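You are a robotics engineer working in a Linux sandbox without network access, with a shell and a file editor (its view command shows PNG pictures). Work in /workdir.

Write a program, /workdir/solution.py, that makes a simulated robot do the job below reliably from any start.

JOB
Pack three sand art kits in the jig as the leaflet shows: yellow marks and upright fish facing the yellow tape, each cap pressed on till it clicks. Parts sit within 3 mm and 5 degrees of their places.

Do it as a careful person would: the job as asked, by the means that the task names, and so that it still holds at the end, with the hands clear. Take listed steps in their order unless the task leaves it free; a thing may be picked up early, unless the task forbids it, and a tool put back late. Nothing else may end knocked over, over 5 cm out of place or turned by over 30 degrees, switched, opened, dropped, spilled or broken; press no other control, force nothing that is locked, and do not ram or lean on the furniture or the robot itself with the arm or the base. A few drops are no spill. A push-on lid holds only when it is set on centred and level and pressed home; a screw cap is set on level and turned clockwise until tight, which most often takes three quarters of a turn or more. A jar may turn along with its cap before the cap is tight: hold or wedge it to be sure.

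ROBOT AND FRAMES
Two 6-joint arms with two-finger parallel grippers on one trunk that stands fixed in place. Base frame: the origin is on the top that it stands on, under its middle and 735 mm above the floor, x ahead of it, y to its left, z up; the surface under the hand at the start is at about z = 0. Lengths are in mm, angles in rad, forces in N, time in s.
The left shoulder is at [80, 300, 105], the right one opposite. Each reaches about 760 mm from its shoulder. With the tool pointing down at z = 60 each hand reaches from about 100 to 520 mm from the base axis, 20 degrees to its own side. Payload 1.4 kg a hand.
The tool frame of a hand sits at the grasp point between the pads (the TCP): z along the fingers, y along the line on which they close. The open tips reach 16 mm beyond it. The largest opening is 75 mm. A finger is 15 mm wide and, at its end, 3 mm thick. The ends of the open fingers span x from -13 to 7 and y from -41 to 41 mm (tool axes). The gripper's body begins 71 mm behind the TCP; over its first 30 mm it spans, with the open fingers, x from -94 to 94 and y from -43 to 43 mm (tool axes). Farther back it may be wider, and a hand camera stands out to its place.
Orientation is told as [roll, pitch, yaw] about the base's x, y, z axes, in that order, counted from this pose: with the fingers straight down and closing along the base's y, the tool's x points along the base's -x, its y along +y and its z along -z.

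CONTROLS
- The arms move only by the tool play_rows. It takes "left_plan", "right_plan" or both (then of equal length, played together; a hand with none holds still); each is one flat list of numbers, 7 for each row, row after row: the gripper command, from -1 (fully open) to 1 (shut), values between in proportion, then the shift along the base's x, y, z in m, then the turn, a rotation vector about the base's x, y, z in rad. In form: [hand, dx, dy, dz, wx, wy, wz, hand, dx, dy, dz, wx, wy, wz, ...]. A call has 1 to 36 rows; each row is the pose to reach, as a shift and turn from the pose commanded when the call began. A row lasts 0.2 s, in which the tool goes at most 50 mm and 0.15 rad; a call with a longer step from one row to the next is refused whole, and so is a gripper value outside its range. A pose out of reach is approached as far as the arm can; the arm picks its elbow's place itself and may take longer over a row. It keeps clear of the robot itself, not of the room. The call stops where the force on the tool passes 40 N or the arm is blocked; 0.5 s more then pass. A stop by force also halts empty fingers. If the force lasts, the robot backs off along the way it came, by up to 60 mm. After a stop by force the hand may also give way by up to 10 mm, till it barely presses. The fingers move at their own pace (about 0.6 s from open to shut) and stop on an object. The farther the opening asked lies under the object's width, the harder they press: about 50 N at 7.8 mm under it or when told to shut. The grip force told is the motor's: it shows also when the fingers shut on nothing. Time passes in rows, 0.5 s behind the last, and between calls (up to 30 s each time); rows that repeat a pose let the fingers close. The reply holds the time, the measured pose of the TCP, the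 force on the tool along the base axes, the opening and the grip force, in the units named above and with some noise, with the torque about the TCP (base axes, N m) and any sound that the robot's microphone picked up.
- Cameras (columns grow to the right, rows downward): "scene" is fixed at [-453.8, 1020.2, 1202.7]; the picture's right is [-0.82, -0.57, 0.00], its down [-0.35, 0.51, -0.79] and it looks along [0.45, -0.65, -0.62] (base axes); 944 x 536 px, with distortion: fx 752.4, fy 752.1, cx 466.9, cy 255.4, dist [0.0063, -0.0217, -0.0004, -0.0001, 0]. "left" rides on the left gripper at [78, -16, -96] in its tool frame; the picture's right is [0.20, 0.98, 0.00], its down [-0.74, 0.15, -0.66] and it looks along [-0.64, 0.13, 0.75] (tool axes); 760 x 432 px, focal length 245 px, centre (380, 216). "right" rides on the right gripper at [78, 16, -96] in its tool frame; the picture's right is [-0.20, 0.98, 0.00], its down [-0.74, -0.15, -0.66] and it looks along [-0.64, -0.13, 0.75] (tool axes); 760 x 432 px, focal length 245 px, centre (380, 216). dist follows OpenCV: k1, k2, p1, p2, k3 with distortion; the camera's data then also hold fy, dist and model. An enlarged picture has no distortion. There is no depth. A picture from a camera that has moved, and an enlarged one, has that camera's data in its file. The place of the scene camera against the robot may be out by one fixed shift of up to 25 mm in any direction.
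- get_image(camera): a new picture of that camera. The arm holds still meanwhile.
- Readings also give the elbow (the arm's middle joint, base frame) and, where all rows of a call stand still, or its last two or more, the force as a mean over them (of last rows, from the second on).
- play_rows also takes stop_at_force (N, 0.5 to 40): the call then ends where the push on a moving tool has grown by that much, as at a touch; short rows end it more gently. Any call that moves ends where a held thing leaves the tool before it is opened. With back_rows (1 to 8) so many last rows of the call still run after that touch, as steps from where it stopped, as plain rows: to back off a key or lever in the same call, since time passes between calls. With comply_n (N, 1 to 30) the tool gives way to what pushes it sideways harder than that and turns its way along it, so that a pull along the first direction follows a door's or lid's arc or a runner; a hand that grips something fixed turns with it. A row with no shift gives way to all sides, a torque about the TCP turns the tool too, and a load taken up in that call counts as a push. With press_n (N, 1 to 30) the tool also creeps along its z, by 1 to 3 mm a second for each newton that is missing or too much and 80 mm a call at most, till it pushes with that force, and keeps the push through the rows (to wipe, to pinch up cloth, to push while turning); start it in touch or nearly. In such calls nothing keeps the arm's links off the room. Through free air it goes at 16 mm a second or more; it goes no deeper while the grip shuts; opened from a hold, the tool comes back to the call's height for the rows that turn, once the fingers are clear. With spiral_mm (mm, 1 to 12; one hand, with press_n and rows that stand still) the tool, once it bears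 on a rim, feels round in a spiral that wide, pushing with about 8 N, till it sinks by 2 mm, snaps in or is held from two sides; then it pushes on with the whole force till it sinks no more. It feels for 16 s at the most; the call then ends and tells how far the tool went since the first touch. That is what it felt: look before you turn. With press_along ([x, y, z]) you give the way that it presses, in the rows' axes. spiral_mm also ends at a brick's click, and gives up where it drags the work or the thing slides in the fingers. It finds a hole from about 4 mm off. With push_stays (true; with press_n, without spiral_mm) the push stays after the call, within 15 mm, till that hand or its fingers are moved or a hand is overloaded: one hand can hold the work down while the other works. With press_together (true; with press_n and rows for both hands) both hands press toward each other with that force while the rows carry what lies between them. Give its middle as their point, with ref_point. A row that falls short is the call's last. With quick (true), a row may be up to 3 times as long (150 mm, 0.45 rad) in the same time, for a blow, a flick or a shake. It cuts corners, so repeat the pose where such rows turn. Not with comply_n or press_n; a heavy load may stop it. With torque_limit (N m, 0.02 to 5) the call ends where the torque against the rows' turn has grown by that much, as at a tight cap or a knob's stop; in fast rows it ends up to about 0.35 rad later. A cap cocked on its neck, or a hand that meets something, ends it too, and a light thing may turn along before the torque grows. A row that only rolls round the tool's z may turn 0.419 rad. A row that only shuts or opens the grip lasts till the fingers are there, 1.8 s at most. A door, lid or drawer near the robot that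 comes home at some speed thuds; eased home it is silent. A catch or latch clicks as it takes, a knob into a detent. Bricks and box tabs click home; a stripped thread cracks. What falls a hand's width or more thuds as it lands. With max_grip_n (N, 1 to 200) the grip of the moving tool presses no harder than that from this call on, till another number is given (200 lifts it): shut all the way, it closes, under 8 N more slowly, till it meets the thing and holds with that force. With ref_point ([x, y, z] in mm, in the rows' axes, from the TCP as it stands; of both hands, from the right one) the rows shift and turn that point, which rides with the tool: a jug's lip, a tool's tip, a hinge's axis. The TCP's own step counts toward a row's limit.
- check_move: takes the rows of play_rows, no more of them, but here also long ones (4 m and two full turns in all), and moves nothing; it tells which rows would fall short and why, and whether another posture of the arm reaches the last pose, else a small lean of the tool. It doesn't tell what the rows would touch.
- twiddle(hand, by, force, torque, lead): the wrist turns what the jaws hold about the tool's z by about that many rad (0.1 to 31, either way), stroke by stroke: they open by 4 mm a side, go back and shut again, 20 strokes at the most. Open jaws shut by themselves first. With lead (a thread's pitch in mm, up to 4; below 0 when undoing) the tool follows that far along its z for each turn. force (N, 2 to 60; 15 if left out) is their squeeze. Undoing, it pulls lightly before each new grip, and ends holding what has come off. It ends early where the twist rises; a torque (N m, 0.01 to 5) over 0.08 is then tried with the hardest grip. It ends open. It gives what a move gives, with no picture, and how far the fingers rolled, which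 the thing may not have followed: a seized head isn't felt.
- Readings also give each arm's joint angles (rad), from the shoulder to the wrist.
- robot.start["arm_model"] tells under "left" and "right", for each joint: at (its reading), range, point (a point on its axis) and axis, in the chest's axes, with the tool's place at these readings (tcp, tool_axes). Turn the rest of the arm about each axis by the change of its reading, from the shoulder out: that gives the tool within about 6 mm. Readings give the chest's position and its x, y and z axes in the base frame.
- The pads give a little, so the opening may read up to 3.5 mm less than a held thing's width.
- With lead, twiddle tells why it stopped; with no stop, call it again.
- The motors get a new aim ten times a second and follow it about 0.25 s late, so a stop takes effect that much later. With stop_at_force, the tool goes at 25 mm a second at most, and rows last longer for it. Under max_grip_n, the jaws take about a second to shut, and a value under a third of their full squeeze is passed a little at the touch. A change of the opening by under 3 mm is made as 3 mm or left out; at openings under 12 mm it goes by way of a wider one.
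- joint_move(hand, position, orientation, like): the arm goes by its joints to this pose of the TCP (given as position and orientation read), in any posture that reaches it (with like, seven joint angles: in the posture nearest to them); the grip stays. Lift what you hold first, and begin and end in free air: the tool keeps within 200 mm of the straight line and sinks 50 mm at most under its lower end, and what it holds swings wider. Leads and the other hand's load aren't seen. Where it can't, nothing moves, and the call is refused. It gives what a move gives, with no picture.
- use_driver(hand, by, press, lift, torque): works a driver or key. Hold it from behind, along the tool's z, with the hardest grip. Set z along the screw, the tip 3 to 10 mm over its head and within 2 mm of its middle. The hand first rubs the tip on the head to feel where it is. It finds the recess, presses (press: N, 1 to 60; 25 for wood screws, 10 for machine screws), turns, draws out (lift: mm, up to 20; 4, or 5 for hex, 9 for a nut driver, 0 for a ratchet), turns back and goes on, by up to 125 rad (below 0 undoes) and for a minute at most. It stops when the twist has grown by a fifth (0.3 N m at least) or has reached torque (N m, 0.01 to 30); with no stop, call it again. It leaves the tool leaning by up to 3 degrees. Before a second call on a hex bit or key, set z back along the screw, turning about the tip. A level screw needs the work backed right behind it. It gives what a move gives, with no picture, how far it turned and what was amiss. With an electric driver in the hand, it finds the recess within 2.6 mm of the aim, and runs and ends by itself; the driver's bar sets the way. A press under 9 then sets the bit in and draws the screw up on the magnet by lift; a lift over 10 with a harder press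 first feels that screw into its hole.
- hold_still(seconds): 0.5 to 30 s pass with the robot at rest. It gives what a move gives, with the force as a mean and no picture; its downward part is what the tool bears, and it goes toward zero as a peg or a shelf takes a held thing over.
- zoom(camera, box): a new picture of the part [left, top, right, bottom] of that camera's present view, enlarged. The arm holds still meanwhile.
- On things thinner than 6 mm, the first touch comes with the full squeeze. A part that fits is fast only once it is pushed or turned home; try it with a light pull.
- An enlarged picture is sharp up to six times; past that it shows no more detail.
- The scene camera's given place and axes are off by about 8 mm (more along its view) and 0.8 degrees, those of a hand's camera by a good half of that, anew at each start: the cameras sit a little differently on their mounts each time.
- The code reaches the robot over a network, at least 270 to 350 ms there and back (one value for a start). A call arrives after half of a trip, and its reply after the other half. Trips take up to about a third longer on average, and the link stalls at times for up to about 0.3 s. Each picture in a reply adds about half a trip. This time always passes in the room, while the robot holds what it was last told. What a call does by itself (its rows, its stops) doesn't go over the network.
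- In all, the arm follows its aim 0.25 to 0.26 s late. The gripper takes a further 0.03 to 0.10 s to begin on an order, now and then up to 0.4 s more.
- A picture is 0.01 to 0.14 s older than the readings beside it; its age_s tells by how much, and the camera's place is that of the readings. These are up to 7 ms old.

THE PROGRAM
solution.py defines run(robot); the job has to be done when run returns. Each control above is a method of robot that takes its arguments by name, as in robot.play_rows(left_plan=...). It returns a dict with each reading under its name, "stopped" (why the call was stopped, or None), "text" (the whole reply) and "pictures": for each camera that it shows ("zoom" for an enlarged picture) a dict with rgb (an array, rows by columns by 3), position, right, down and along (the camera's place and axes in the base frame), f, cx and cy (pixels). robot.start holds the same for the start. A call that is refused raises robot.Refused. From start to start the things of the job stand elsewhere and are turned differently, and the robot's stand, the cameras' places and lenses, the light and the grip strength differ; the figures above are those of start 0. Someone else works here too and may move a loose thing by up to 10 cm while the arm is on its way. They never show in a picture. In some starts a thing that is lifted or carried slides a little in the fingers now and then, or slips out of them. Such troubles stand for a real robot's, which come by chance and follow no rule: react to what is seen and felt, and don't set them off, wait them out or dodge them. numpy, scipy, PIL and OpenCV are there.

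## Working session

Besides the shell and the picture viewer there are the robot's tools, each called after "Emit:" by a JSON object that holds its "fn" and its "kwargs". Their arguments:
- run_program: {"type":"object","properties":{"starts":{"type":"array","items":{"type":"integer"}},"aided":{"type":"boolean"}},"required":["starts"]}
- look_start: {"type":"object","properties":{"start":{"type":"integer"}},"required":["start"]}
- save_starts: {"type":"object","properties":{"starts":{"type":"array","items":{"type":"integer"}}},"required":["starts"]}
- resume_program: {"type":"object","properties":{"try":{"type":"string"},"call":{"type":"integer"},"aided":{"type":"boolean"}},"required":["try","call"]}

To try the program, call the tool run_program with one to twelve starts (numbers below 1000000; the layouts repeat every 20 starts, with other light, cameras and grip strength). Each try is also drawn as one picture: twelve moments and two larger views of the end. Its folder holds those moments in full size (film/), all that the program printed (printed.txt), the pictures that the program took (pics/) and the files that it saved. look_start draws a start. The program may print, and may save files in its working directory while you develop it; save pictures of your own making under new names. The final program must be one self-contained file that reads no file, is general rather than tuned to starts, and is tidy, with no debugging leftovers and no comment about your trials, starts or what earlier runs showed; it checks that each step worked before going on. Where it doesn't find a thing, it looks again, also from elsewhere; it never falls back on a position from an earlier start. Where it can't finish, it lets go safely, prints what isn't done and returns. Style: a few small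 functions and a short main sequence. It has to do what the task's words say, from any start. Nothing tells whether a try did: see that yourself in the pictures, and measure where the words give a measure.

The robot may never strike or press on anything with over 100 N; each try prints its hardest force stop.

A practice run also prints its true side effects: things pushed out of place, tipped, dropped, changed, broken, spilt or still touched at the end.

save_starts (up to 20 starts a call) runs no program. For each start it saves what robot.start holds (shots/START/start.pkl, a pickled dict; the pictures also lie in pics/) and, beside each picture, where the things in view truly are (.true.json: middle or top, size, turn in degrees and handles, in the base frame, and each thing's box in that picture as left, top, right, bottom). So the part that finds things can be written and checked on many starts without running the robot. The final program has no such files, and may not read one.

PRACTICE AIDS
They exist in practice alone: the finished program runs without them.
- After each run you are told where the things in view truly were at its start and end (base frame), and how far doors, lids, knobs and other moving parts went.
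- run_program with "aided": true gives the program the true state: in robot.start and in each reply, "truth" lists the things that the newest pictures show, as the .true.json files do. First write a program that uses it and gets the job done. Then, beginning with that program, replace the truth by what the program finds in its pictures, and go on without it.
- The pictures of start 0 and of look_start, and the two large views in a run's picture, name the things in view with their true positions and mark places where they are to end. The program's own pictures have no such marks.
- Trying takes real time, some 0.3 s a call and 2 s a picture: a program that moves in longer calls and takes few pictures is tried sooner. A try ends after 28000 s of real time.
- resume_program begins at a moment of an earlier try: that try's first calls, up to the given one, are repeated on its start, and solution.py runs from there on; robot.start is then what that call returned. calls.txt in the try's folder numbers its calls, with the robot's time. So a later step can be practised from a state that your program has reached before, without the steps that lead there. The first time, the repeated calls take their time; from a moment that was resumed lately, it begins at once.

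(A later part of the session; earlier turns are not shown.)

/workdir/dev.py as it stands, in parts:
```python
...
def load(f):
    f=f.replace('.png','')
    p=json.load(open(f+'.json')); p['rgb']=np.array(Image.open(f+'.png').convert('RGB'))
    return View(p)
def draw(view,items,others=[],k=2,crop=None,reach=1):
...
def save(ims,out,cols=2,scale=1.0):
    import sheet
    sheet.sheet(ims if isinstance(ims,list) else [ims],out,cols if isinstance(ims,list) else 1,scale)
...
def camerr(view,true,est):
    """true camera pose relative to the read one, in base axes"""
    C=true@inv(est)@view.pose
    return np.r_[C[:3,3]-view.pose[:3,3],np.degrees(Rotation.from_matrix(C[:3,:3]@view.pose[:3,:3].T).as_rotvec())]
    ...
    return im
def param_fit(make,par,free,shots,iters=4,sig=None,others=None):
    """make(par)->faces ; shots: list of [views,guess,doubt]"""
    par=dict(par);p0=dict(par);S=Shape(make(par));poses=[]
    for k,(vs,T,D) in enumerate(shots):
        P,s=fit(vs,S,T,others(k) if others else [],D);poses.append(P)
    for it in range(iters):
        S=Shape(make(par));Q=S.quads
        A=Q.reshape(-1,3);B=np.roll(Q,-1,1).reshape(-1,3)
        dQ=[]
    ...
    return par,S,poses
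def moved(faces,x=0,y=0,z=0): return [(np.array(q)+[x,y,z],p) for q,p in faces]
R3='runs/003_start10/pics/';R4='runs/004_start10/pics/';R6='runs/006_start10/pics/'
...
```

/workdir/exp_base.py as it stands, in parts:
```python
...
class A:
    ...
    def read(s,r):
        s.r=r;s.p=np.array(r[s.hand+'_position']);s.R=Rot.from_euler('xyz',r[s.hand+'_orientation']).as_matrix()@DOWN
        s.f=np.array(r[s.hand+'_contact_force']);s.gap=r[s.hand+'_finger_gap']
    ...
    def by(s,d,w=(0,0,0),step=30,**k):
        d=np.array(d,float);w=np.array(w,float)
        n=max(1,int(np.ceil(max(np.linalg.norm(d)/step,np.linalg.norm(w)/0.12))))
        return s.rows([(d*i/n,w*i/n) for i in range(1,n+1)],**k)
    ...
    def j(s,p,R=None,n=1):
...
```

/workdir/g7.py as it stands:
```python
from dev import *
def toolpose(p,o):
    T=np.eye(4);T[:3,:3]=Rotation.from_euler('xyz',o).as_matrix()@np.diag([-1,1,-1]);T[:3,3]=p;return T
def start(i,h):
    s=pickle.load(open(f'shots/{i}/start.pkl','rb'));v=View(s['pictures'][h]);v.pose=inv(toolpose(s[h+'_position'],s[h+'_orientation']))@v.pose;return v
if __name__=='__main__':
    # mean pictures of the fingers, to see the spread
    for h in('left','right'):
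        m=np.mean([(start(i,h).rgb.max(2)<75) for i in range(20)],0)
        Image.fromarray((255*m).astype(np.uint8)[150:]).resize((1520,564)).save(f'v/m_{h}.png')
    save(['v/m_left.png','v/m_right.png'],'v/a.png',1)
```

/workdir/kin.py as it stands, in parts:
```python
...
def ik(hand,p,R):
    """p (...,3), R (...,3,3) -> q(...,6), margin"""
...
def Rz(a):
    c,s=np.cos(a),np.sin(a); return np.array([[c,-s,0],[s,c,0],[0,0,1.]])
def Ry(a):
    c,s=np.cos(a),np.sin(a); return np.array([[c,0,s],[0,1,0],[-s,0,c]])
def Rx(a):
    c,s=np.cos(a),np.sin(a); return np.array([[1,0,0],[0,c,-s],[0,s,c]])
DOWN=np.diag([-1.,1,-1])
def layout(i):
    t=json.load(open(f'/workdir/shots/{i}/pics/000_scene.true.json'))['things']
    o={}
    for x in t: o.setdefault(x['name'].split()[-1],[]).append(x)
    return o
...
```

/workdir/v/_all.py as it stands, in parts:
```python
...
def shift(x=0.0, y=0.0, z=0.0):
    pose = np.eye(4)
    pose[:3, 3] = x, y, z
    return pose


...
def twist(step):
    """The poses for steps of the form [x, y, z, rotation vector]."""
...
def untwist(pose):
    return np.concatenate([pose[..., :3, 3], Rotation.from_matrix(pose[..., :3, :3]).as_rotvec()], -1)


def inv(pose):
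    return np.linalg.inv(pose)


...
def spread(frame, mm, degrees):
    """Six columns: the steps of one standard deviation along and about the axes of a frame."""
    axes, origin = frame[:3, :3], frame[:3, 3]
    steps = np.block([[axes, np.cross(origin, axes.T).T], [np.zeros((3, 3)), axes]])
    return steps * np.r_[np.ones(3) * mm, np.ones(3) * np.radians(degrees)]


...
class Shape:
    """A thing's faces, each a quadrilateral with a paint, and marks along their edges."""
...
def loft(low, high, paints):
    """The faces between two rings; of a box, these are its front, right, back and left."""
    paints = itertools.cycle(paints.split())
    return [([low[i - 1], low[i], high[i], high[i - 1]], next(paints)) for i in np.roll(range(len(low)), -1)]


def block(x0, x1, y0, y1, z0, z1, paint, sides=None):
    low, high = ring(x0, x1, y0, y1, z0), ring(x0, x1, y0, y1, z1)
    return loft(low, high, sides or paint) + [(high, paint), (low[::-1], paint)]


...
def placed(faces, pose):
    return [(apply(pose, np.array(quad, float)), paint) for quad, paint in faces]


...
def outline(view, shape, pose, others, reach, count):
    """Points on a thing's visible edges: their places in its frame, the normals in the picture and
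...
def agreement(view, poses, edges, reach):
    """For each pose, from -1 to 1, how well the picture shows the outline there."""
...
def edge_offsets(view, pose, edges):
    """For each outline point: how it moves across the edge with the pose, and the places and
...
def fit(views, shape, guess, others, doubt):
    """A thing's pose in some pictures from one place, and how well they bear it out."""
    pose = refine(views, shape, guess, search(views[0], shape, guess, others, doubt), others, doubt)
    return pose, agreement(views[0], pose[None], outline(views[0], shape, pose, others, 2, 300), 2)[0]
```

View /workdir/v/a.png

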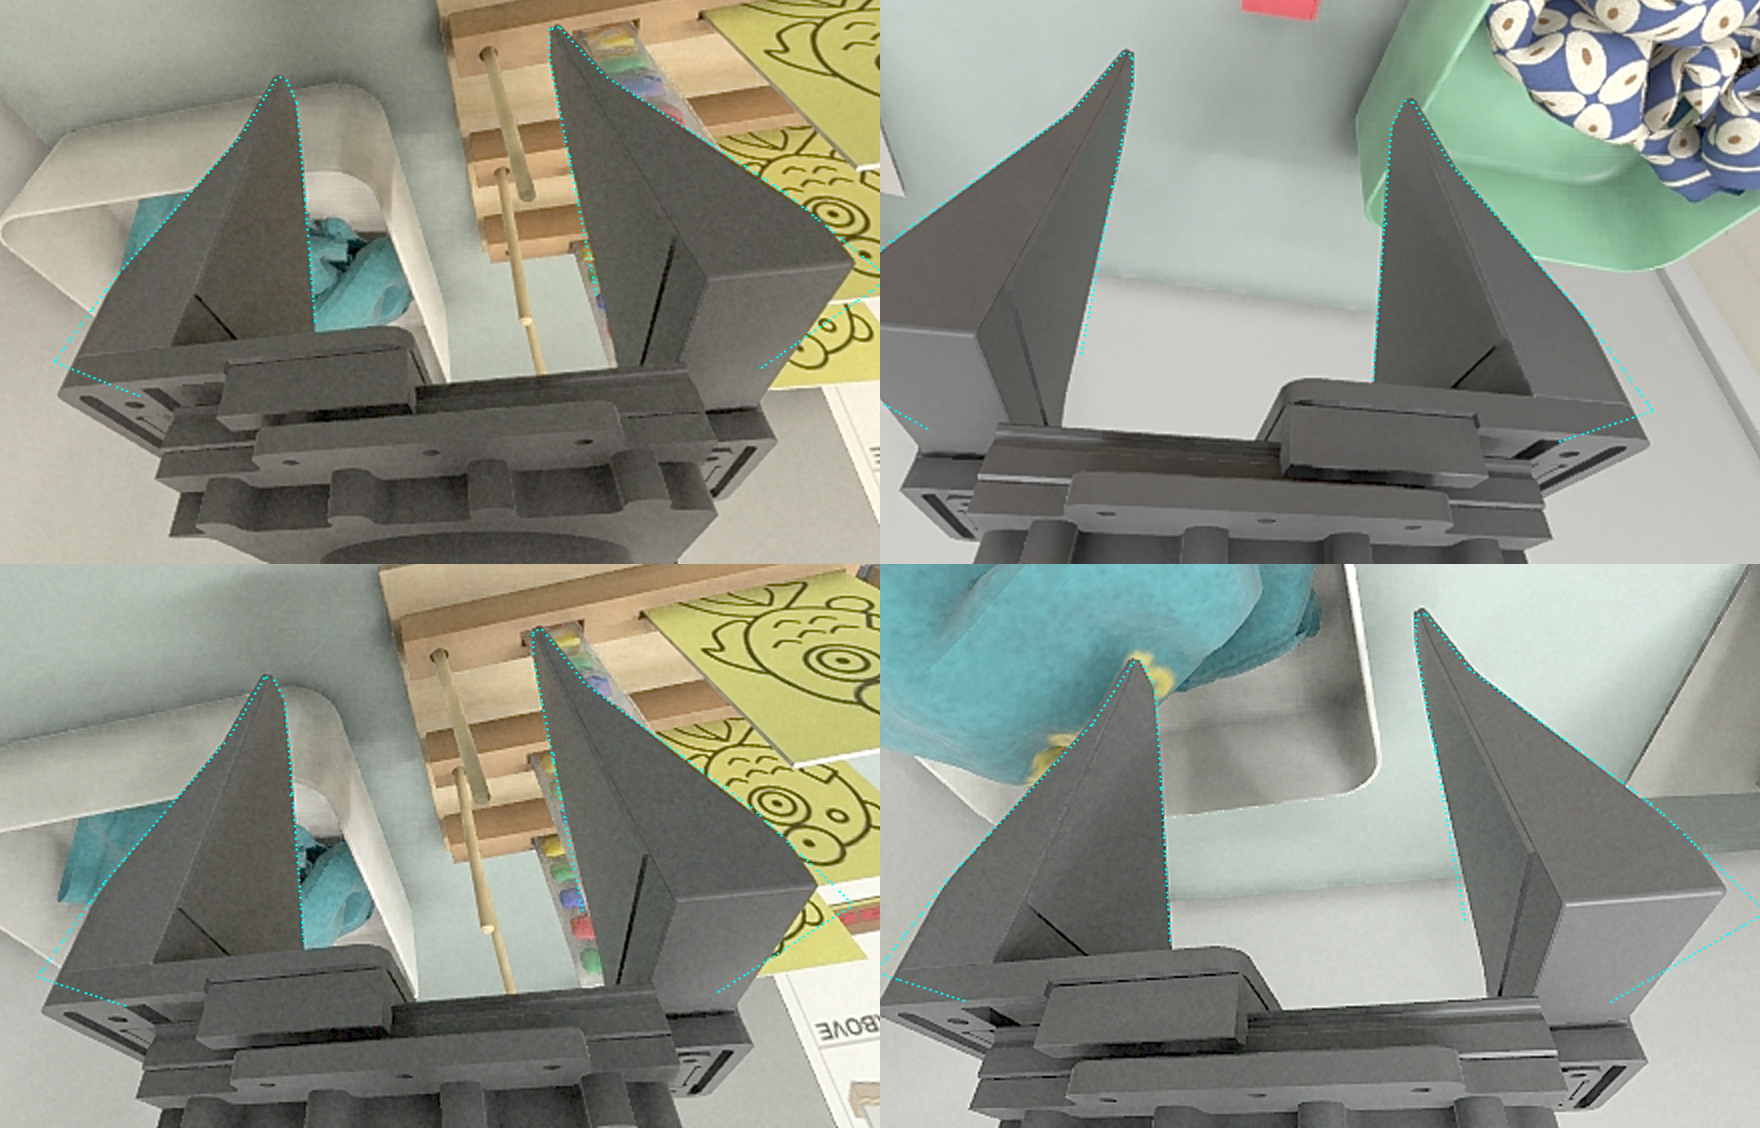

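```bash
cd /workdir; python3 - <<'E'
s=open('dev.py').read()
i=s.index('def param_fit');j=s.index('def moved')
s=s[:i]+'''def param_fit(make,par,free,shots,iters=4,sig=1.5,others=None,quiet=False):
    """make(par,view)->faces ; shots: list of [views,guess,doubt]"""
    par=dict(par);p0=dict(par);poses=[]
    for k,(vs,T,D) in enumerate(shots):
        P,s=fit(vs[:1],Shape(make(par,vs[0])),T,others(k) if others else [],D);poses.append(P)
    for it in range(iters):
        nf=len(free);N=nf+6*len(shots);data=[]
        for k,(vs,T,D) in enumerate(shots):
            for v in vs:
                S=Shape(make(par,v));Q=S.quads
                A=Q.reshape(-1,3);B=np.roll(Q,-1,1).reshape(-1,3)
                dQ=[]
                for n in free:
                    q=dict(par);q[n]+=0.01;dQ.append((np.array([x for x,_ in make(q,v)],float)-Q)/0.01)
                dQ=np.array(dQ);dA=dQ.reshape(len(free),-1,3);dB=np.roll(dQ,-1,2).reshape(len(free),-1,3)
                e=outline(v,S,poses[k],others(k) if others else [],1,900)
                if not len(e[0]): continue
                sl,pl,st=edge_offsets(v,poses[k],e)
                m=e[0];d=B-A;t=np.clip(((m[:,None]-A)*d).sum(2)/((d*d).sum(1)+1e-9),0,1)
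                dist=np.linalg.norm(A+t[...,None]*d-m[:,None],axis=2);j=dist.argmin(1);t=t[np.arange(len(j)),j][:,None]
                dm=dA[:,j]*(1-t)+dB[:,j]*t
                J=np.zeros((len(m),N));J[:,:nf]=np.einsum('fnc,nc->nf',dm,sl[:,:3]);J[:,nf+6*k:nf+6*k+6]=sl
                data.append((J,pl,st))
        J,pl,st=map(np.concatenate,zip(*data))
        H0=np.zeros((N,N));g0=np.zeros(N)
        for i,n in enumerate(free): H0[i,i]=1/sig**2;g0[i]=H0[i,i]*(par[n]-p0[n])
        for k,(vs,T,D) in enumerate(shots):
            s=slice(nf+6*k,nf+6*k+6);H0[s,s]=inv(D@D.T+np.diag([1e-6]*3+[1e-10]*3));g0[s]=H0[s,s]@untwist(inv(T)@poses[k])
        x=np.zeros(N)
        for w in np.repeat((3,2.5,2,1.5) if it==0 else (2,1.5,1.2,1) if it<iters-1 else (1.2,1,.8),3):
            W=st*np.exp(-.5*((pl-(J@x)[:,None])/w)**2);tot=W.sum(1)+1e-9;aim=(W*pl).sum(1)/tot;tr=tot/(tot+.15)/1.5**2
            H=J.T*tr@J+H0;x=np.linalg.solve(H,J.T@(tr*aim)-g0)
        for i,n in enumerate(free): par[n]+=x[i]
        for k in range(len(shots)): poses[k]=poses[k]@twist(x[nf+6*k:nf+6*k+6])
    sd=np.sqrt(np.diag(inv(H)))
    print(' '.join(f'{n}={par[n]:.2f}({sd[i]:.2f})' for i,n in enumerate(free)),'rms',np.sqrt((tr*(aim-J@x)**2).sum()/tr.sum()))
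    if not quiet:
      for k,(vs,T,D) in enumerate(shots):
        S=Shape(make(par,vs[0]));print(k,round(float(agreement(vs[0],poses[k][None],outline(vs[0],S,poses[k],others(k) if others else [],2,300),2)[0]),2),camerr(vs[0],T,poses[k]))
    return par,poses
'''+s[j:]
open('dev.py','w').write(s)
E
cat > g9.py <<'E'
from g7 import *
def finger(p):
    rings=[np.array([[p[f'f{i}'],0,z],[p[f'n{i}'],0,z],[p[f'n{i}'],p[f't{i}'],z],[p[f'f{i}'],min(p[f't{i}'],4),z]]) for i,z in enumerate([p[f'z{k}'] for k in range(4)])]
    f=[(rings[-1],'black'),(rings[0][::-1],'black')]
    for k,(a,b) in enumerate(zip(rings,rings[1:])): f+=loft(a,b,'black' if k else 'clear')
    return f
def hand(p,v):
    f=finger(p);gap=v.gap
    return placed(f,shift(y=gap/2))+[((q*[1,-1,1])[::-1],c) for q,c in placed(f,shift(y=gap/2))]+block(-94,p['bx'],-43,43,-100,p['bz'],'clear')
p=dict(z0=-62,n0=5,f0=-75,t0=28,z1=-43,n1=5,f1=-48,t1=24,z2=-6,n2=5,f2=-22,t2=7,z3=16,n3=5,f3=-5,t3=2.5,bx=10,bz=-60)
sh=[]
for i in range(20):
    for h in('left','right'):
        v=start(i,h);v.gap=74.9;vs=[v]
        if i==10:
            for n,g in ([('045_right',36),('026_right',74.9),('035_right',74.9),('073_right',36)] if h=='right' else [('007_left',74.9),('128_left',55)]):
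                w=load(R6+n);w.pose=v.pose;w.gap=g;vs.append(w)
        sh.append([vs,np.eye(4),spread(v.pose,3,.1)])
q,P=param_fit(hand,p,'z1 n1 f1 t1 z2 n2 f2 t2 z3 n3 f3 t3'.split(),sh,8,5,quiet=True)
E=np.array([camerr(s[0][0],np.eye(4),x) for s,x in zip(sh,P)])
print(E[0::2].mean(0),E[0::2].std(0),E[1::2].mean(0),E[1::2].std(0))
a=[]
for k,j in[(1,0),(21,1),(20,2),(11,0)]:
    v=sh[k][0][j];v.rgb=255*(v.rgb/255)**.6;a.append(draw(v,[(Shape(hand(q,v)),P[k])],k=3,crop=(250,150,540,340)))
save(a,'v/a.png',2)
E
time python3 g9.py
```

```text
z1=-43.96(3.98) n1=7.54(0.48) f1=-48.88(2.62) t1=20.05(1.59) z2=-9.59(0.20) n2=7.14(0.46) f2=-26.24(0.47) t2=6.33(0.12) z3=17.05(0.13) n3=6.03(0.45) f3=-6.26(0.49) t3=2.66(0.09) rms 0.49309593874587376
[ 0.08 -0.33  1.26  0.05 -0.   -0.05] [3.67 3.6  4.52 0.09 0.03 0.04] [ 0.31 -0.87  2.55 -0.05  0.01  0.05] [3.77 3.03 3.55 0.14 0.03 0.07]
real	0m9.542s
user	0m11.396s
sys	0m0.977s
```

View /workdir/v/a.png

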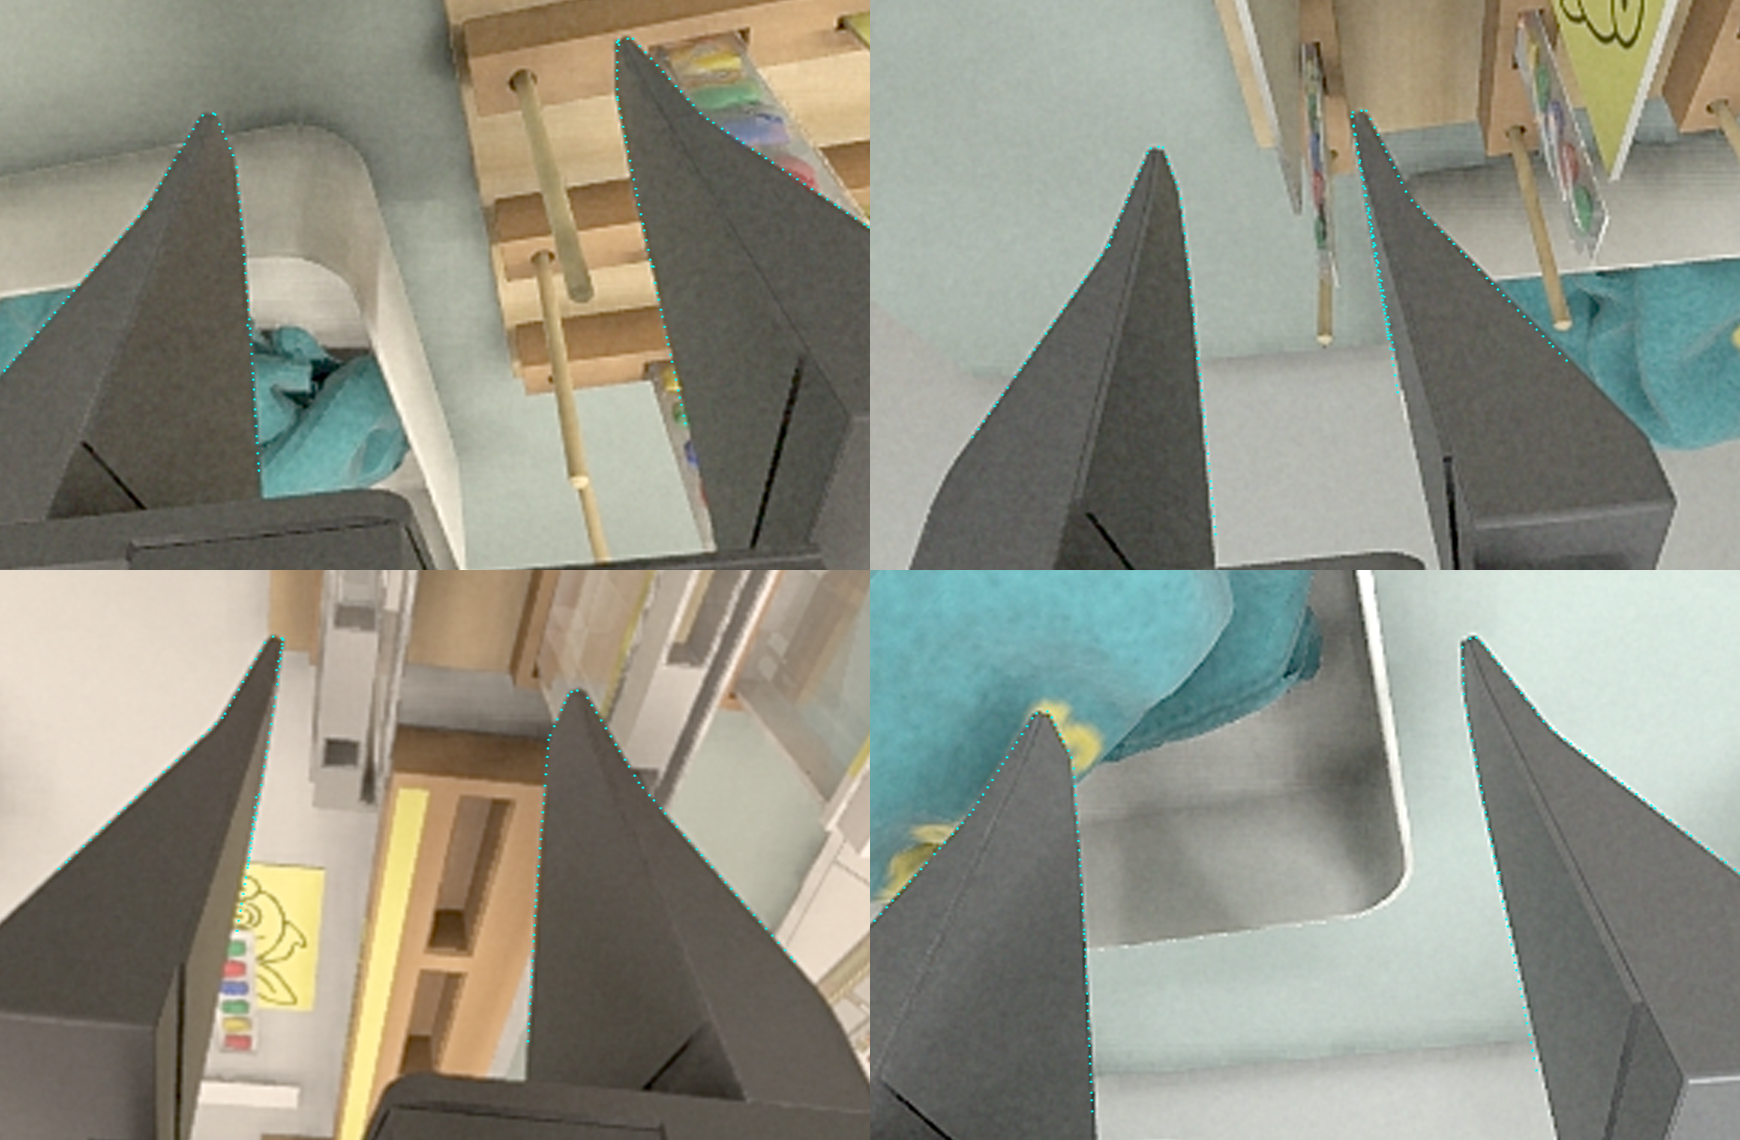

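```bash
cd /workdir; cat >> src/b_shapes.py <<'E'


def fingers(gap):
    """The gripper in its tool frame, as the hand's camera sees it."""
    rings = [np.array([[far, 0, z], [near, 0, z], [near, thick, z], [far, min(thick, 4), z]]) for z, near, far, thick
             in ((-63, 7.5, -75, 25), (-45, 7.5, -48.9, 20.05), (-10.6, 7.15, -26.2, 6.33), (16, 6.05, -6.25, 2.66))]
    faces = placed(loft(*rings[:2], 'clear') + loft(*rings[1:3], 'black') + loft(*rings[2:], 'black')
                   + [(rings[3], 'black')], shift(y=gap / 2))
    return Shape(faces + [(quad[::-1] * (1, -1, 1), paint) for quad, paint in faces]
                 + block(-94, 12, -43, 43, -100, -58, 'clear'))
E
cat > exp3.py <<'E'
def run(robot):
    rng=np.random.default_rng(1);log=[]
    T={t['name']:t for t in robot.start['truth']}
    arms={'left':A(robot,'left'),'right':A(robot,'right')}
    for h,a in arms.items(): a.by([0,0,175-a.p[2]])
    for h,a in arms.items():
        sg=1 if h=='left' else -1;n=0
        cands=[]
        while len(cands)<22:
            c=np.array([295,195.]) if h=='left' else np.array([295,-425.])
            if len(cands)>=14: c=np.array(T['packing jig']['centre'][:2],float)
            p=np.r_[c+rng.uniform(-70,70,2),rng.uniform(180,215)];p[0]=min(p[0],310)
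            R=Rz(rng.uniform(-180,180))@Ry(-rng.uniform(-30,25))@Rx(rng.uniform(-20,20))@DOWN
            q,m=ik(h,p,R);cam=p+R@[78,0,-96];look=R@[-.64,0,.75];hit=cam-look*(cam[2]-30)/look[2]
            if m>0.08 and np.linalg.norm(hit[:2]-c)<130 and cam[0]<400 and (p+R@[-94,0,-71])[0]<400 and abs(q[0])<1.15: cands.append((q,p,R))
        cands=sorted(cands[:14],key=lambda c:c[0][5])+sorted(cands[14:],key=lambda c:-c[0][5])
        for q,p,R in cands:
            a.j(p,R);pic=robot.get_image(camera=h)['pictures'][h]
            log.append((h,a.p,a.R,a.r[h+'_joint angles'],a.f,pic))
        a.j([200,sg*450,175],Rz(sg*30)@DOWN)
    pickle.dump((robot.start,log),open('log.pkl','wb'))
E
cat exp_base.py exp3.py > solution.py; python3 - <<'E'
from kin import *
for i in range(20):
    L=layout(i);print(i,L['jig'][0]['centre'],L['jig'][0]['yaw'],[(c['centre'],c['yaw'],c['tilt']) for c in L['cap']],L['case'][1]['centre'],L['case'][1]['yaw'],L['stick'][1]['centre'])
E
```

```text
0 [253.0, -101.0, 20.0] 89.0 [([215.0, 255.0, 33.0], -90.0, 0), ([302.0, 293.0, 21.0], 113.0, 90), ([360.0, 296.0, 21.0], -93.0, 90)] [295.0, 137.0, 65.0] -90.0 [294.0, -512.0, 68.0]
1 [263.0, 152.0, 20.0] 61.0 [([218.0, 513.0, 33.0], -91.0, 0), ([325.0, 524.0, 21.0], 99.0, 90), ([402.0, 542.0, 21.0], -144.0, 90)] [297.0, 394.0, 65.0] -91.0 [294.0, -262.0, 68.0]
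2 [288.0, 57.0, 20.0] -171.0 [([275.0, 513.0, 33.0], -94.0, 0), ([354.0, 559.0, 21.0], -171.0, 90), ([435.0, 503.0, 33.0], -94.0, 0)] [347.0, 390.0, 65.0] -94.0 [344.0, -262.0, 68.0]
3 [249.0, -85.0, 20.0] 144.0 [([220.0, 289.0, 21.0], 55.0, 90), ([279.0, 253.0, 33.0], -91.0, 0), ([373.0, 303.0, 21.0], -176.0, 90)] [277.0, 135.0, 65.0] -91.0 [294.0, -512.0, 68.0]
4 [263.0, -84.0, 20.0] -32.0 [([215.0, 255.0, 33.0], -90.0, 0), ([307.0, 295.0, 21.0], 118.0, 90), ([408.0, 254.0, 21.0], 38.0, 90)] [295.0, 137.0, 65.0] -90.0 [294.0, -512.0, 68.0]
5 [275.0, 180.0, 20.0] -90.0 [([215.0, 555.0, 33.0], -90.0, 0), ([312.0, 591.0, 21.0], -105.0, 90), ([390.0, 562.0, 21.0], -52.0, 90)] [295.0, 437.0, 65.0] -90.0 [294.0, -212.0, 68.0]
6 [263.0, -85.0, 20.0] 168.0 [([219.0, 241.0, 21.0], 8.0, 90), ([249.0, 300.0, 21.0], 6.0, 90), ([372.0, 290.0, 21.0], 61.0, 90)] [295.0, 137.0, 65.0] -90.0 [294.0, -512.0, 68.0]
7 [261.0, -95.0, 20.0] -166.0 [([214.0, 250.0, 21.0], 176.0, 90), ([288.0, 269.0, 33.0], -85.0, 0), ([368.0, 277.0, 33.0], -85.0, 0)] [298.0, 152.0, 65.0] -85.0 [294.0, -512.0, 68.0]
8 [250.0, -106.0, 20.0] -59.0 [([219.0, 261.0, 33.0], -87.0, 0), ([261.0, 249.0, 21.0], -85.0, 90), ([334.0, 285.0, 21.0], 74.0, 90)] [306.0, 147.0, 65.0] -87.0 [294.0, -512.0, 68.0]
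9 [207.0, 115.0, 20.0] 172.0 [([171.0, 647.0, 21.0], -131.0, 90), ([245.0, 605.0, 33.0], -90.0, 0), ([325.0, 605.0, 33.0], -90.0, 0)] [245.0, 487.0, 65.0] -90.0 [244.0, -162.0, 68.0]
10 [275.0, -120.0, 20.0] -90.0 [([215.0, 255.0, 33.0], -90.0, 0), ([295.0, 255.0, 33.0], -90.0, 0), ([375.0, 255.0, 33.0], -90.0, 0)] [295.0, 137.0, 65.0] -90.0 [294.0, -512.0, 68.0]
11 [252.0, -81.0, 20.0] 9.0 [([215.0, 255.0, 33.0], -90.0, 0), ([295.0, 255.0, 33.0], -90.0, 0), ([369.0, 303.0, 21.0], -13.0, 90)] [295.0, 137.0, 65.0] -90.0 [294.0, -512.0, 68.0]
12 [240.0, 1.0, 20.0] -173.0 [([215.0, 255.0, 33.0], -90.0, 0), ([295.0, 255.0, 33.0], -90.0, 0), ([390.0, 285.0, 21.0], -50.0, 90)] [295.0, 137.0, 65.0] -90.0 [294.0, -512.0, 68.0]
13 [238.0, -44.0, 20.0] 173.0 [([233.0, 265.0, 33.0], -96.0, 0), ([272.0, 251.0, 21.0], -100.0, 90), ([370.0, 270.0, 21.0], 96.0, 90)] [300.0, 139.0, 65.0] -96.0 [294.0, -512.0, 68.0]
14 [318.0, 174.0, 20.0] -150.0 [([265.0, 505.0, 33.0], -90.0, 0), ([332.0, 515.0, 21.0], 82.0, 90), ([444.0, 492.0, 21.0], 155.0, 90)] [345.0, 387.0, 65.0] -90.0 [344.0, -262.0, 68.0]
15 [251.0, -104.0, 20.0] 35.0 [([219.0, 232.0, 21.0], 9.0, 90), ([294.0, 250.0, 33.0], -92.0, 0), ([403.0, 235.0, 21.0], -163.0, 90)] [291.0, 132.0, 65.0] -92.0 [294.0, -512.0, 68.0]
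16 [245.0, -53.0, 20.0] 12.0 [([243.0, 286.0, 21.0], 78.0, 90), ([311.0, 283.0, 21.0], -92.0, 90), ([410.0, 270.0, 21.0], 88.0, 90)] [304.0, 129.0, 65.0] -95.0 [294.0, -512.0, 68.0]
17 [238.0, -22.0, 20.0] -10.0 [([220.0, 255.0, 33.0], -88.0, 0), ([300.0, 258.0, 33.0], -88.0, 0), ([418.0, 317.0, 21.0], 141.0, 97)] [305.0, 140.0, 65.0] -88.0 [294.0, -512.0, 68.0]
18 [238.0, -103.0, 20.0] 11.0 [([218.0, 295.0, 21.0], 105.0, 90), ([295.0, 255.0, 33.0], -90.0, 0), ([389.0, 262.0, 21.0], -89.0, 90)] [295.0, 137.0, 65.0] -90.0 [294.0, -512.0, 68.0]
19 [251.0, -25.0, 20.0] 172.0 [([216.0, 264.0, 33.0], -91.0, 0), ([312.0, 283.0, 21.0], -90.0, 90), ([376.0, 261.0, 33.0], -91.0, 0)] [294.0, 145.0, 65.0] -91.0 [294.0, -512.0, 68.0]
```

Emit:
{"fn": "run_program", "kwargs": {"starts": [10,30,31], "aided": true}}

```text
start 10: the program ran to its end; ended at 216 s after 92 calls; force stops 0; side effects: none; picture: runs/007_start10/film.png
truly, at the start (base frame, mm): packing jig middle [275.0, -120.0, 20.0], turned -90.0 degrees; clear kit case middle [215.0, 137.0, 65.0], turned -90.0 degrees; fish picture board middle [214.0, -375.0, 71.0], turned -90.0 degrees; carded sand strip middle [215.0, -458.0, 67.0], turned -90.0 degrees; long peeling stick middle [212.0, -509.0, 68.0], turned -88.0 degrees; clear kit case middle [295.0, 137.0, 65.0], turned -90.0 degrees; fish picture board middle [294.0, -375.0, 71.0], turned -90.0 degrees; carded sand strip middle [295.0, -458.0, 67.0], turned -90.0 degrees; long peeling stick middle [294.0, -512.0, 68.0], turned -90.0 degrees; clear kit case middle [375.0, 137.0, 65.0], turned -90.0 degrees; fish picture board middle [377.0, -375.0, 71.0], turned -90.0 degrees; carded sand strip middle [375.0, -458.0, 67.0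], turned -90.0 degrees; long peeling stick middle [376.0, -508.0, 68.0], turned -90.0 degrees; red header cap middle [215.0, 255.0, 33.0], turned -90.0 degrees; red header cap middle [295.0, 255.0, 33.0], turned -90.0 degrees; red header cap middle [375.0, 255.0, 33.0], turned -90.0 degrees
truly, at the end (base frame, mm): packing jig middle [275.0, -120.0, 20.0], turned -90.0 degrees; clear kit case middle [215.0, 137.0, 65.0], turned -90.0 degrees; fish picture board middle [214.0, -375.0, 71.0], turned -90.0 degrees; carded sand strip middle [215.0, -458.0, 67.0], turned -90.0 degrees; long peeling stick middle [212.0, -509.0, 68.0], turned -88.0 degrees; clear kit case middle [295.0, 137.0, 65.0], turned -90.0 degrees; fish picture board middle [294.0, -375.0, 71.0], turned -90.0 degrees; carded sand strip middle [295.0, -458.0, 67.0], turned -90.0 degrees; long peeling stick middle [294.0, -512.0, 68.0], turned -90.0 degrees; clear kit case middle [375.0, 137.0, 65.0], turned -90.0 degrees; fish picture board middle [377.0, -375.0, 71.0], turned -90.0 degrees; carded sand strip middle [375.0, -458.0, 67.0], turned -90.0 degrees; long peeling stick middle [376.0, -508.0, 68.0], turned -90.0 degrees; red header cap middle [215.0, 255.0, 33.0], turned -90.0 degrees; red header cap middle [295.0, 255.0, 33.0], turned -90.0 degrees; card board middle [295.0, -425.0, 17.0], turned -90.0 degrees
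3 -1.3  1. ] t 95.8
left to [200 450 175] err [5.4 0.8 2.4] [-0.27 -0.56  0.02] f [-1.  -0.2 -1.5] t 104.3
right to [ 310.   -369.96  206.15] err [-1.4  -2.34  0.65] [ 0.25  0.26 -0.62] f [-0.4 -1.3 -1.2] t 112.5
right to [ 286.51 -443.76  204.97] err [ 0.79 -1.04 -1.27] [-0.43 -0.03  0.71] f [ 1.7 -0.2  0.5] t 116.5
right to [ 232.6  -486.38  190.47] err [ 1.3  -0.22 -0.07] [0.01 0.33 0.21] f [-0.6  1.3 -2. ] t 120.3
right to [ 310.   -424.6   200.08] err [-2.7   0.9   2.02] [ 0.36 -0.97 -0.17] f [ 0.5 -0.5  0.6] t 126.1
right to [ 310.   -444.35  188.93] err [ 0.2  -0.55 -0.83] [-0.16  0.5   0.27] f [ 0.6  0.  -1.6] t 129.1
right to [ 289.13 -494.98  193.99] err [-0.33  0.78 -0.29] [0.48 0.1  0.13] f [-0.4  0.2 -0.3] t 131.2
right to [ 245.34 -379.59  191.83] err [ 3.96 -0.91  0.87] [-0.45 -0.7  -0.67] f [-0.3 -0.6  0.3] t 135.4
right to [ 274.28 -462.02  195.59] err [-3.28  1.12 -2.29] [0.62 0.39 0.61] f [-0.2  0.6 -1. ] t 139.0
right to [ 310.   -408.01  207.94] err [ 0.2  -0.19 -0.34] [ 0.06 -0.33 -0.56] f [-2.4 -1.1 -0.9] t 142.4
right to [ 310.   -427.15  183.3 ] err [ 0.   -0.45  2.6 ] [-0.19 -0.08  0.44] f [-2.5 -0.2 -0.7] t 144.8
right to [ 231.82 -470.38  180.47] err [ 0.68 -0.42 -1.77] [0.13 0.98 0.28] f [ 0.9 -1.7 -0.3] t 149.9
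right to [ 268.24 -393.93  201.44] err [-0.24  0.53  0.06] [-0.37  0.61 -0.4 ] f [-0.5 -0.5 -0.2] t 158.5
right to [ 302.58 -418.92  202.11] err [-1.48  0.92 -0.21] [ 0.25 -0.31 -0.62] f [-2.1  0.8 -3.2] t 161.3
right to [ 286.52 -423.38  180.79] err [ 3.08 -1.52  0.91] [-0.39  0.05  0.79] f [0.8 0.4 0.1] t 164.2
right to [265.95 -95.44 182.85] err [-1.55  0.74  0.85] [ 0.1   0.61 -0.79] f [ 0.3 -1.1  0.1] t 169.8
right to [ 251.02 -106.56  212.8 ] err [ 0.18  0.16 -1.9 ] [0.41 0.18 0.37] f [-1.3 -0.2 -1. ] t 176.6
right to [ 291.17 -162.71  180.1 ] err [-1.17  0.41  1.7 ] [-0.7  -0.39  0.15] f [-0.2  0.2  0.5] t 180.2
right to [ 214.45 -141.89  188.09] err [ 1.95 -2.31 -1.79] [ 0.24  0.72 -0.1 ] f [0.9 0.9 2. ] t 184.4
right to [ 237.93 -159.41  184.04] err [-0.23  1.21  1.16] [ 0.36  0.1  -0.04] f [-0.3 -0.8 -0.9] t 191.4
right to [310.   -98.17 204.17] err [-1.7   0.07 -1.47] [0.   0.28 0.46] f [-0.6 -1.6 -1.1] t 195.2
right to [ 310.   -167.59  186.31] err [ 0.4  -0.11  1.09] [-0.49 -0.34 -0.22] f [-0.3  2.1  1.2] t 201.9
right to [ 290.54 -111.09  182.27] err [ 0.96 -0.51  1.13] [ 0.36  0.77 -0.25] f [0.2 0.1 0.9] t 207.1
right to [ 200 -450  175] err [ 0.1  1.  -1.2] [-0.21  0.45  1.12] f [ 0.8 -0.2 -0.3] t 215.7

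start 30: the program ran to its end; ended at 218 s after 92 calls; force stops 0; side effects: none; picture: runs/007_start30/film.png
truly, at the start (base frame, mm): packing jig middle [275.0, -120.0, 20.0], turned -90.0 degrees; clear kit case middle [215.0, 137.0, 65.0], turned -90.0 degrees; fish picture board middle [214.0, -375.0, 71.0], turned -90.0 degrees; carded sand strip middle [215.0, -458.0, 67.0], turned -90.0 degrees; long peeling stick middle [213.0, -509.0, 68.0], turned -90.0 degrees; clear kit case middle [295.0, 137.0, 65.0], turned -90.0 degrees; fish picture board middle [294.0, -375.0, 71.0], turned -90.0 degrees; carded sand strip middle [295.0, -458.0, 67.0], turned -90.0 degrees; long peeling stick middle [294.0, -512.0, 68.0], turned -90.0 degrees; clear kit case middle [375.0, 137.0, 65.0], turned -90.0 degrees; fish picture board middle [377.0, -375.0, 71.0], turned -90.0 degrees; carded sand strip middle [375.0, -458.0, 67.0], turned -90.0 degrees; long peeling stick middle [376.0, -508.0, 68.0], turned -90.0 degrees; red header cap middle [215.0, 255.0, 33.0], turned -90.0 degrees; red header cap middle [295.0, 255.0, 33.0], turned -90.0 degrees; red header cap middle [375.0, 255.0, 33.0], turned -90.0 degrees
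truly, at the end (base frame, mm): packing jig middle [275.0, -120.0, 20.0], turned -90.0 degrees; clear kit case middle [215.0, 137.0, 65.0], turned -90.0 degrees; fish picture board middle [214.0, -375.0, 71.0], turned -90.0 degrees; carded sand strip middle [215.0, -458.0, 67.0], turned -90.0 degrees; long peeling stick middle [213.0, -509.0, 68.0], turned -90.0 degrees; clear kit case middle [295.0, 137.0, 65.0], turned -90.0 degrees; fish picture board middle [294.0, -375.0, 71.0], turned -90.0 degrees; carded sand strip middle [295.0, -458.0, 67.0], turned -90.0 degrees; long peeling stick middle [294.0, -512.0, 68.0], turned -90.0 degrees; clear kit case middle [375.0, 137.0, 65.0], turned -90.0 degrees; fish picture board middle [377.0, -375.0, 71.0], turned -90.0 degrees; carded sand strip middle [375.0, -458.0, 67.0], turned -90.0 degrees; long peeling stick middle [376.0, -508.0, 68.0], turned -90.0 degrees; red header cap middle [215.0, 255.0, 33.0], turned -90.0 degrees; red header cap middle [295.0, 255.0, 33.0], turned -90.0 degrees; red header cap middle [375.0, 255.0, 33.0], turned -90.0 degrees
0.06  0.12  0.01] f [ 2.4 -2.6  2.4] t 96.4
left to [200 450 175] err [ 3.3  1.3 -1.8] [ 0.12 -0.2   0.42] f [1.  1.  0.5] t 105.0
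right to [ 310.   -369.96  206.15] err [-2.   -2.44  1.05] [ 0.14  0.38 -0.52] f [0.5 0.  1.1] t 113.1
right to [ 286.51 -443.76  204.97] err [1.29 0.86 0.53] [-0.59 -0.31  0.8 ] f [-2.   0.6 -2.4] t 117.1
right to [ 232.6  -486.38  190.47] err [-0.1  -0.42 -0.47] [0.14 0.32 0.04] f [ 1.7 -0.6  1.2] t 120.8
right to [ 310.   -424.6   200.08] err [-1.4   0.6  -0.98] [ 0.82  0.01 -0.11] f [-0.2 -0.8  0. ] t 126.7
right to [ 310.   -444.35  188.93] err [0.3  0.35 1.17] [-0.8   0.07  0.15] f [0.  0.2 0.5] t 129.7
right to [ 289.13 -494.98  193.99] err [ 0.67  1.58 -0.69] [ 0.13 -0.09  0.13] f [-1.   0.7 -2.1] t 131.9
right to [ 245.34 -379.59  191.83] err [ 2.06 -4.31  1.57] [-0.05 -0.51 -1.08] f [ 1.  -0.4  1.8] t 136.2
right to [ 274.28 -462.02  195.59] err [-2.18  3.52 -1.49] [0.58 0.43 0.83] f [1.5 0.  0.1] t 139.6
right to [ 310.   -408.01  207.94] err [ 0.1  -1.19  0.46] [-0.18 -0.48 -0.33] f [ 0.2 -0.1  0.6] t 143.1
right to [ 310.   -427.15  183.3 ] err [0.3  0.25 0.4 ] [-0.08 -0.03  0.28] f [-2.6  0.7 -0.7] t 145.5
right to [ 231.82 -470.38  180.47] err [ 0.08 -0.72 -0.07] [0.22 0.63 0.58] f [0.5 0.1 0.2] t 150.9
right to [ 268.24 -393.93  201.44] err [-0.14 -0.27 -0.14] [-0.13  0.61 -0.46] f [ 0.5 -1.8  0.6] t 159.4
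right to [ 302.58 -418.92  202.11] err [-0.38  1.02 -1.31] [ 0.47 -0.49 -0.62] f [-1.6  0.9 -1.8] t 162.3
right to [ 286.52 -423.38  180.79] err [ 1.08 -1.02  1.41] [-0.9   0.25  0.81] f [ 0.6 -0.1  0.8] t 165.3
right to [265.95 -95.44 182.85] err [ 2.05 -0.96  0.05] [-0.05  0.72 -0.99] f [0.5 0.5 0.4] t 171.1
right to [ 251.02 -106.56  212.8 ] err [-3.02  2.06 -0.6 ] [0.22 0.45 0.33] f [0.8 1.3 1.6] t 177.8
right to [ 291.17 -162.71  180.1 ] err [-0.57 -1.49  1.8 ] [-0.32 -0.3   0.7 ] f [-1.3 -0.2 -1.7] t 181.7
right to [ 214.45 -141.89  188.09] err [ 1.15  1.09 -0.99] [ 0.25  0.72 -0.96] f [ 2.1 -0.2  2. ] t 185.9
right to [ 237.93 -159.41  184.04] err [-0.03  0.61  0.26] [0.73 0.39 0.34] f [0.7 1.  0.4] t 192.9
right to [310.   -98.17 204.17] err [-1.4  -0.43 -1.27] [-0.41  0.19  0.36] f [-0.4 -1.4 -1.2] t 196.7
right to [ 310.   -167.59  186.31] err [1.5  0.39 0.99] [-0.37 -0.38 -0.05] f [-0.4  0.3 -0.3] t 203.6
right to [ 290.54 -111.09  182.27] err [ 0.26 -1.51 -0.17] [ 0.23  0.69 -0.3 ] f [0.5 0.7 0.6] t 208.8
right to [ 200 -450  175] err [-1.2  0.6 -0.4] [-0.07  0.7   1.01] f [-0.8  1.1 -1.3] t 217.4

start 31: the program ran to its end; ended at 209 s after 92 calls; force stops 0; side effects: none; picture: runs/007_start31/film.png
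truly, at the start (base frame, mm): packing jig middle [252.0, -81.0, 20.0], turned 9.0 degrees; clear kit case middle [215.0, 137.0, 65.0], turned -90.0 degrees; fish picture board middle [214.0, -375.0, 71.0], turned -90.0 degrees; carded sand strip middle [215.0, -458.0, 67.0], turned -90.0 degrees; long peeling stick middle [213.0, -509.0, 68.0], turned -90.0 degrees; clear kit case middle [295.0, 137.0, 65.0], turned -90.0 degrees; fish picture board middle [294.0, -375.0, 71.0], turned -90.0 degrees; carded sand strip middle [295.0, -458.0, 67.0], turned -90.0 degrees; long peeling stick middle [294.0, -512.0, 68.0], turned -90.0 degrees; clear kit case middle [375.0, 137.0, 65.0], turned -90.0 degrees; fish picture board middle [377.0, -375.0, 71.0], turned -90.0 degrees; carded sand strip middle [375.0, -458.0, 67.0], turned -90.0 degrees; long peeling stick middle [376.0, -508.0, 68.0], turned -90.0 degrees; red header cap middle [215.0, 255.0, 33.0], turned -90.0 degrees; red header cap middle [295.0, 255.0, 33.0], turned -90.0 degrees; red header cap middle [369.0, 303.0, 21.0], turned -13.0 degrees
truly, at the end (base frame, mm): packing jig middle [252.0, -81.0, 20.0], turned 9.0 degrees; clear kit case middle [215.0, 137.0, 65.0], turned -90.0 degrees; fish picture board middle [214.0, -375.0, 71.0], turned -90.0 degrees; carded sand strip middle [215.0, -458.0, 67.0], turned -90.0 degrees; long peeling stick middle [213.0, -509.0, 68.0], turned -90.0 degrees; clear kit case middle [295.0, 137.0, 65.0], turned -90.0 degrees; fish picture board middle [294.0, -375.0, 71.0], turned -90.0 degrees; carded sand strip middle [295.0, -458.0, 67.0], turned -90.0 degrees; long peeling stick middle [294.0, -512.0, 68.0], turned -90.0 degrees; clear kit case middle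 [375.0, 137.0, 65.0], turned -90.0 degrees; fish picture board middle [377.0, -375.0, 71.0], turned -90.0 degrees; carded sand strip middle [375.0, -458.0, 67.0], turned -90.0 degrees; long peeling stick middle [376.0, -508.0, 68.0], turned -90.0 degrees; red header cap middle [215.0, 255.0, 33.0], turned -90.0 degrees; red header cap middle [295.0, 255.0, 33.0], turned -90.0 degrees; red header cap middle [369.0, 303.0, 21.0], turned -13.0 degrees
-2.3  2.2 -2.3] t 98.3
left to [200 450 175] err [ 2.9  0.4 -0.6] [0.03 0.28 0.71] f [0.7 1.5 0.2] t 107.0
right to [ 310.   -386.98  205.92] err [-0.6  -1.42  1.88] [ 0.05  0.2  -0.58] f [ 0.6 -0.7  0.8] t 114.9
right to [ 266.38 -466.78  198.  ] err [-0.68  2.18  0.6 ] [-0.48 -0.47  0.57] f [-1.9  0.6 -1.9] t 118.2
right to [ 310.   -489.64  201.39] err [-0.6   0.04 -2.59] [0.77 0.55 0.24] f [-1.5  0.4 -0.1] t 120.8
right to [ 285.68 -402.93  186.49] err [ 2.42 -2.47  1.91] [ 0.11 -0.74 -0.07] f [-1.2 -0.5 -0.2] t 125.0
right to [ 272.3  -492.42  202.03] err [-1.6   2.42 -0.63] [-0.15  0.63  0.23] f [-1.4  1.2 -1.4] t 130.0
right to [ 303.43 -459.31  191.16] err [ 0.47 -1.39  1.34] [ 0.36  0.21 -0.36] f [ 0.  -0.8 -0.4] t 132.8
right to [ 290.73 -374.36  181.46] err [ 1.17 -0.74  0.14] [ 0.06 -0.16  0.06] f [ 0.5  1.1 -0.1] t 137.4
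right to [ 310.   -378.36  180.45] err [-1.4   1.76 -0.55] [-0.33  0.17  0.61] f [-2.2  2.  -2.9] t 146.0
right to [ 246.73 -382.57  182.39] err [ 0.97 -1.43  0.41] [0.19 0.04 0.31] f [-0.9 -0.1 -0.7] t 150.1
right to [ 284.78 -378.91  205.47] err [-1.88 -0.29 -1.27] [ 0.17  0.26 -0.42] f [ 1.  -1.   0.6] t 153.6
right to [ 255.52 -470.31  180.97] err [0.58 2.11 4.03] [-0.36 -0.62 -0.  ] f [0.9 0.9 0.1] t 156.9
right to [ 272.71 -427.78  188.15] err [ 2.39 -3.42 -2.25] [ 0.04  0.28 -0.33] f [-0.2 -1.   0.1] t 159.4
right to [ 280.13 -389.36  195.76] err [-1.83  0.66 -2.76] [ 0.51 -0.01 -0.21] f [-0.1 -0.4 -1.9] t 162.8
right to [ 310.   -478.99  184.11] err [-1.4   3.09  2.29] [-0.64  0.48  0.45] f [-0.6  1.5 -1.9] t 165.8
right to [205.45 -60.56 207.14] err [ 2.25 -1.14 -1.24] [ 0.48  0.41 -0.57] f [ 0.8 -0.1  0.1] t 172.0
right to [ 256.16 -106.16  204.75] err [-0.06 -0.44  2.25] [-0.14 -0.88  0.14] f [-0.8 -0.8  0. ] t 175.6
right to [ 211.96 -103.56  183.52] err [ 1.24  0.16 -0.02] [-0.08  0.6  -0.45] f [-0.8 -1.2 -1.2] t 178.6
right to [295.59 -94.15 187.87] err [-3.59 -1.15 -2.07] [-0.68  0.11  0.5 ] f [-2.7 -0.3 -1.8] t 182.2
right to [244.44 -55.98 212.97] err [4.06 0.28 0.63] [-0.08  0.21 -0.33] f [-0.9  0.2 -1.1] t 185.0
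right to [200.67 -29.66 185.83] err [-1.87 -0.44  0.57] [ 0.38  0.34 -0.13] f [-1.4 -2.7 -2.2] t 188.3
right to [193.39 -25.85 197.86] err [-0.79  1.05  0.54] [-0.05 -1.14  0.3 ] f [-0.2  0.   1. ] t 191.4
right to [289.47 -78.09 187.61] err [ 0.63 -0.31 -2.41] [-0.16 -0.57 -0.13] f [ 0.4 -0.3 -1.2] t 199.9
right to [ 200 -450  175] err [ 0.3 -1.  -0.1] [-0.04  0.75  0.72] f [-0.2  0.  -1.3] t 208.6
```

```bash
ls /workdir/runs
```

```text
002_start10
003_start10
004_start10
005_start10
006_start10
007_start10
007_start30
007_start31
```

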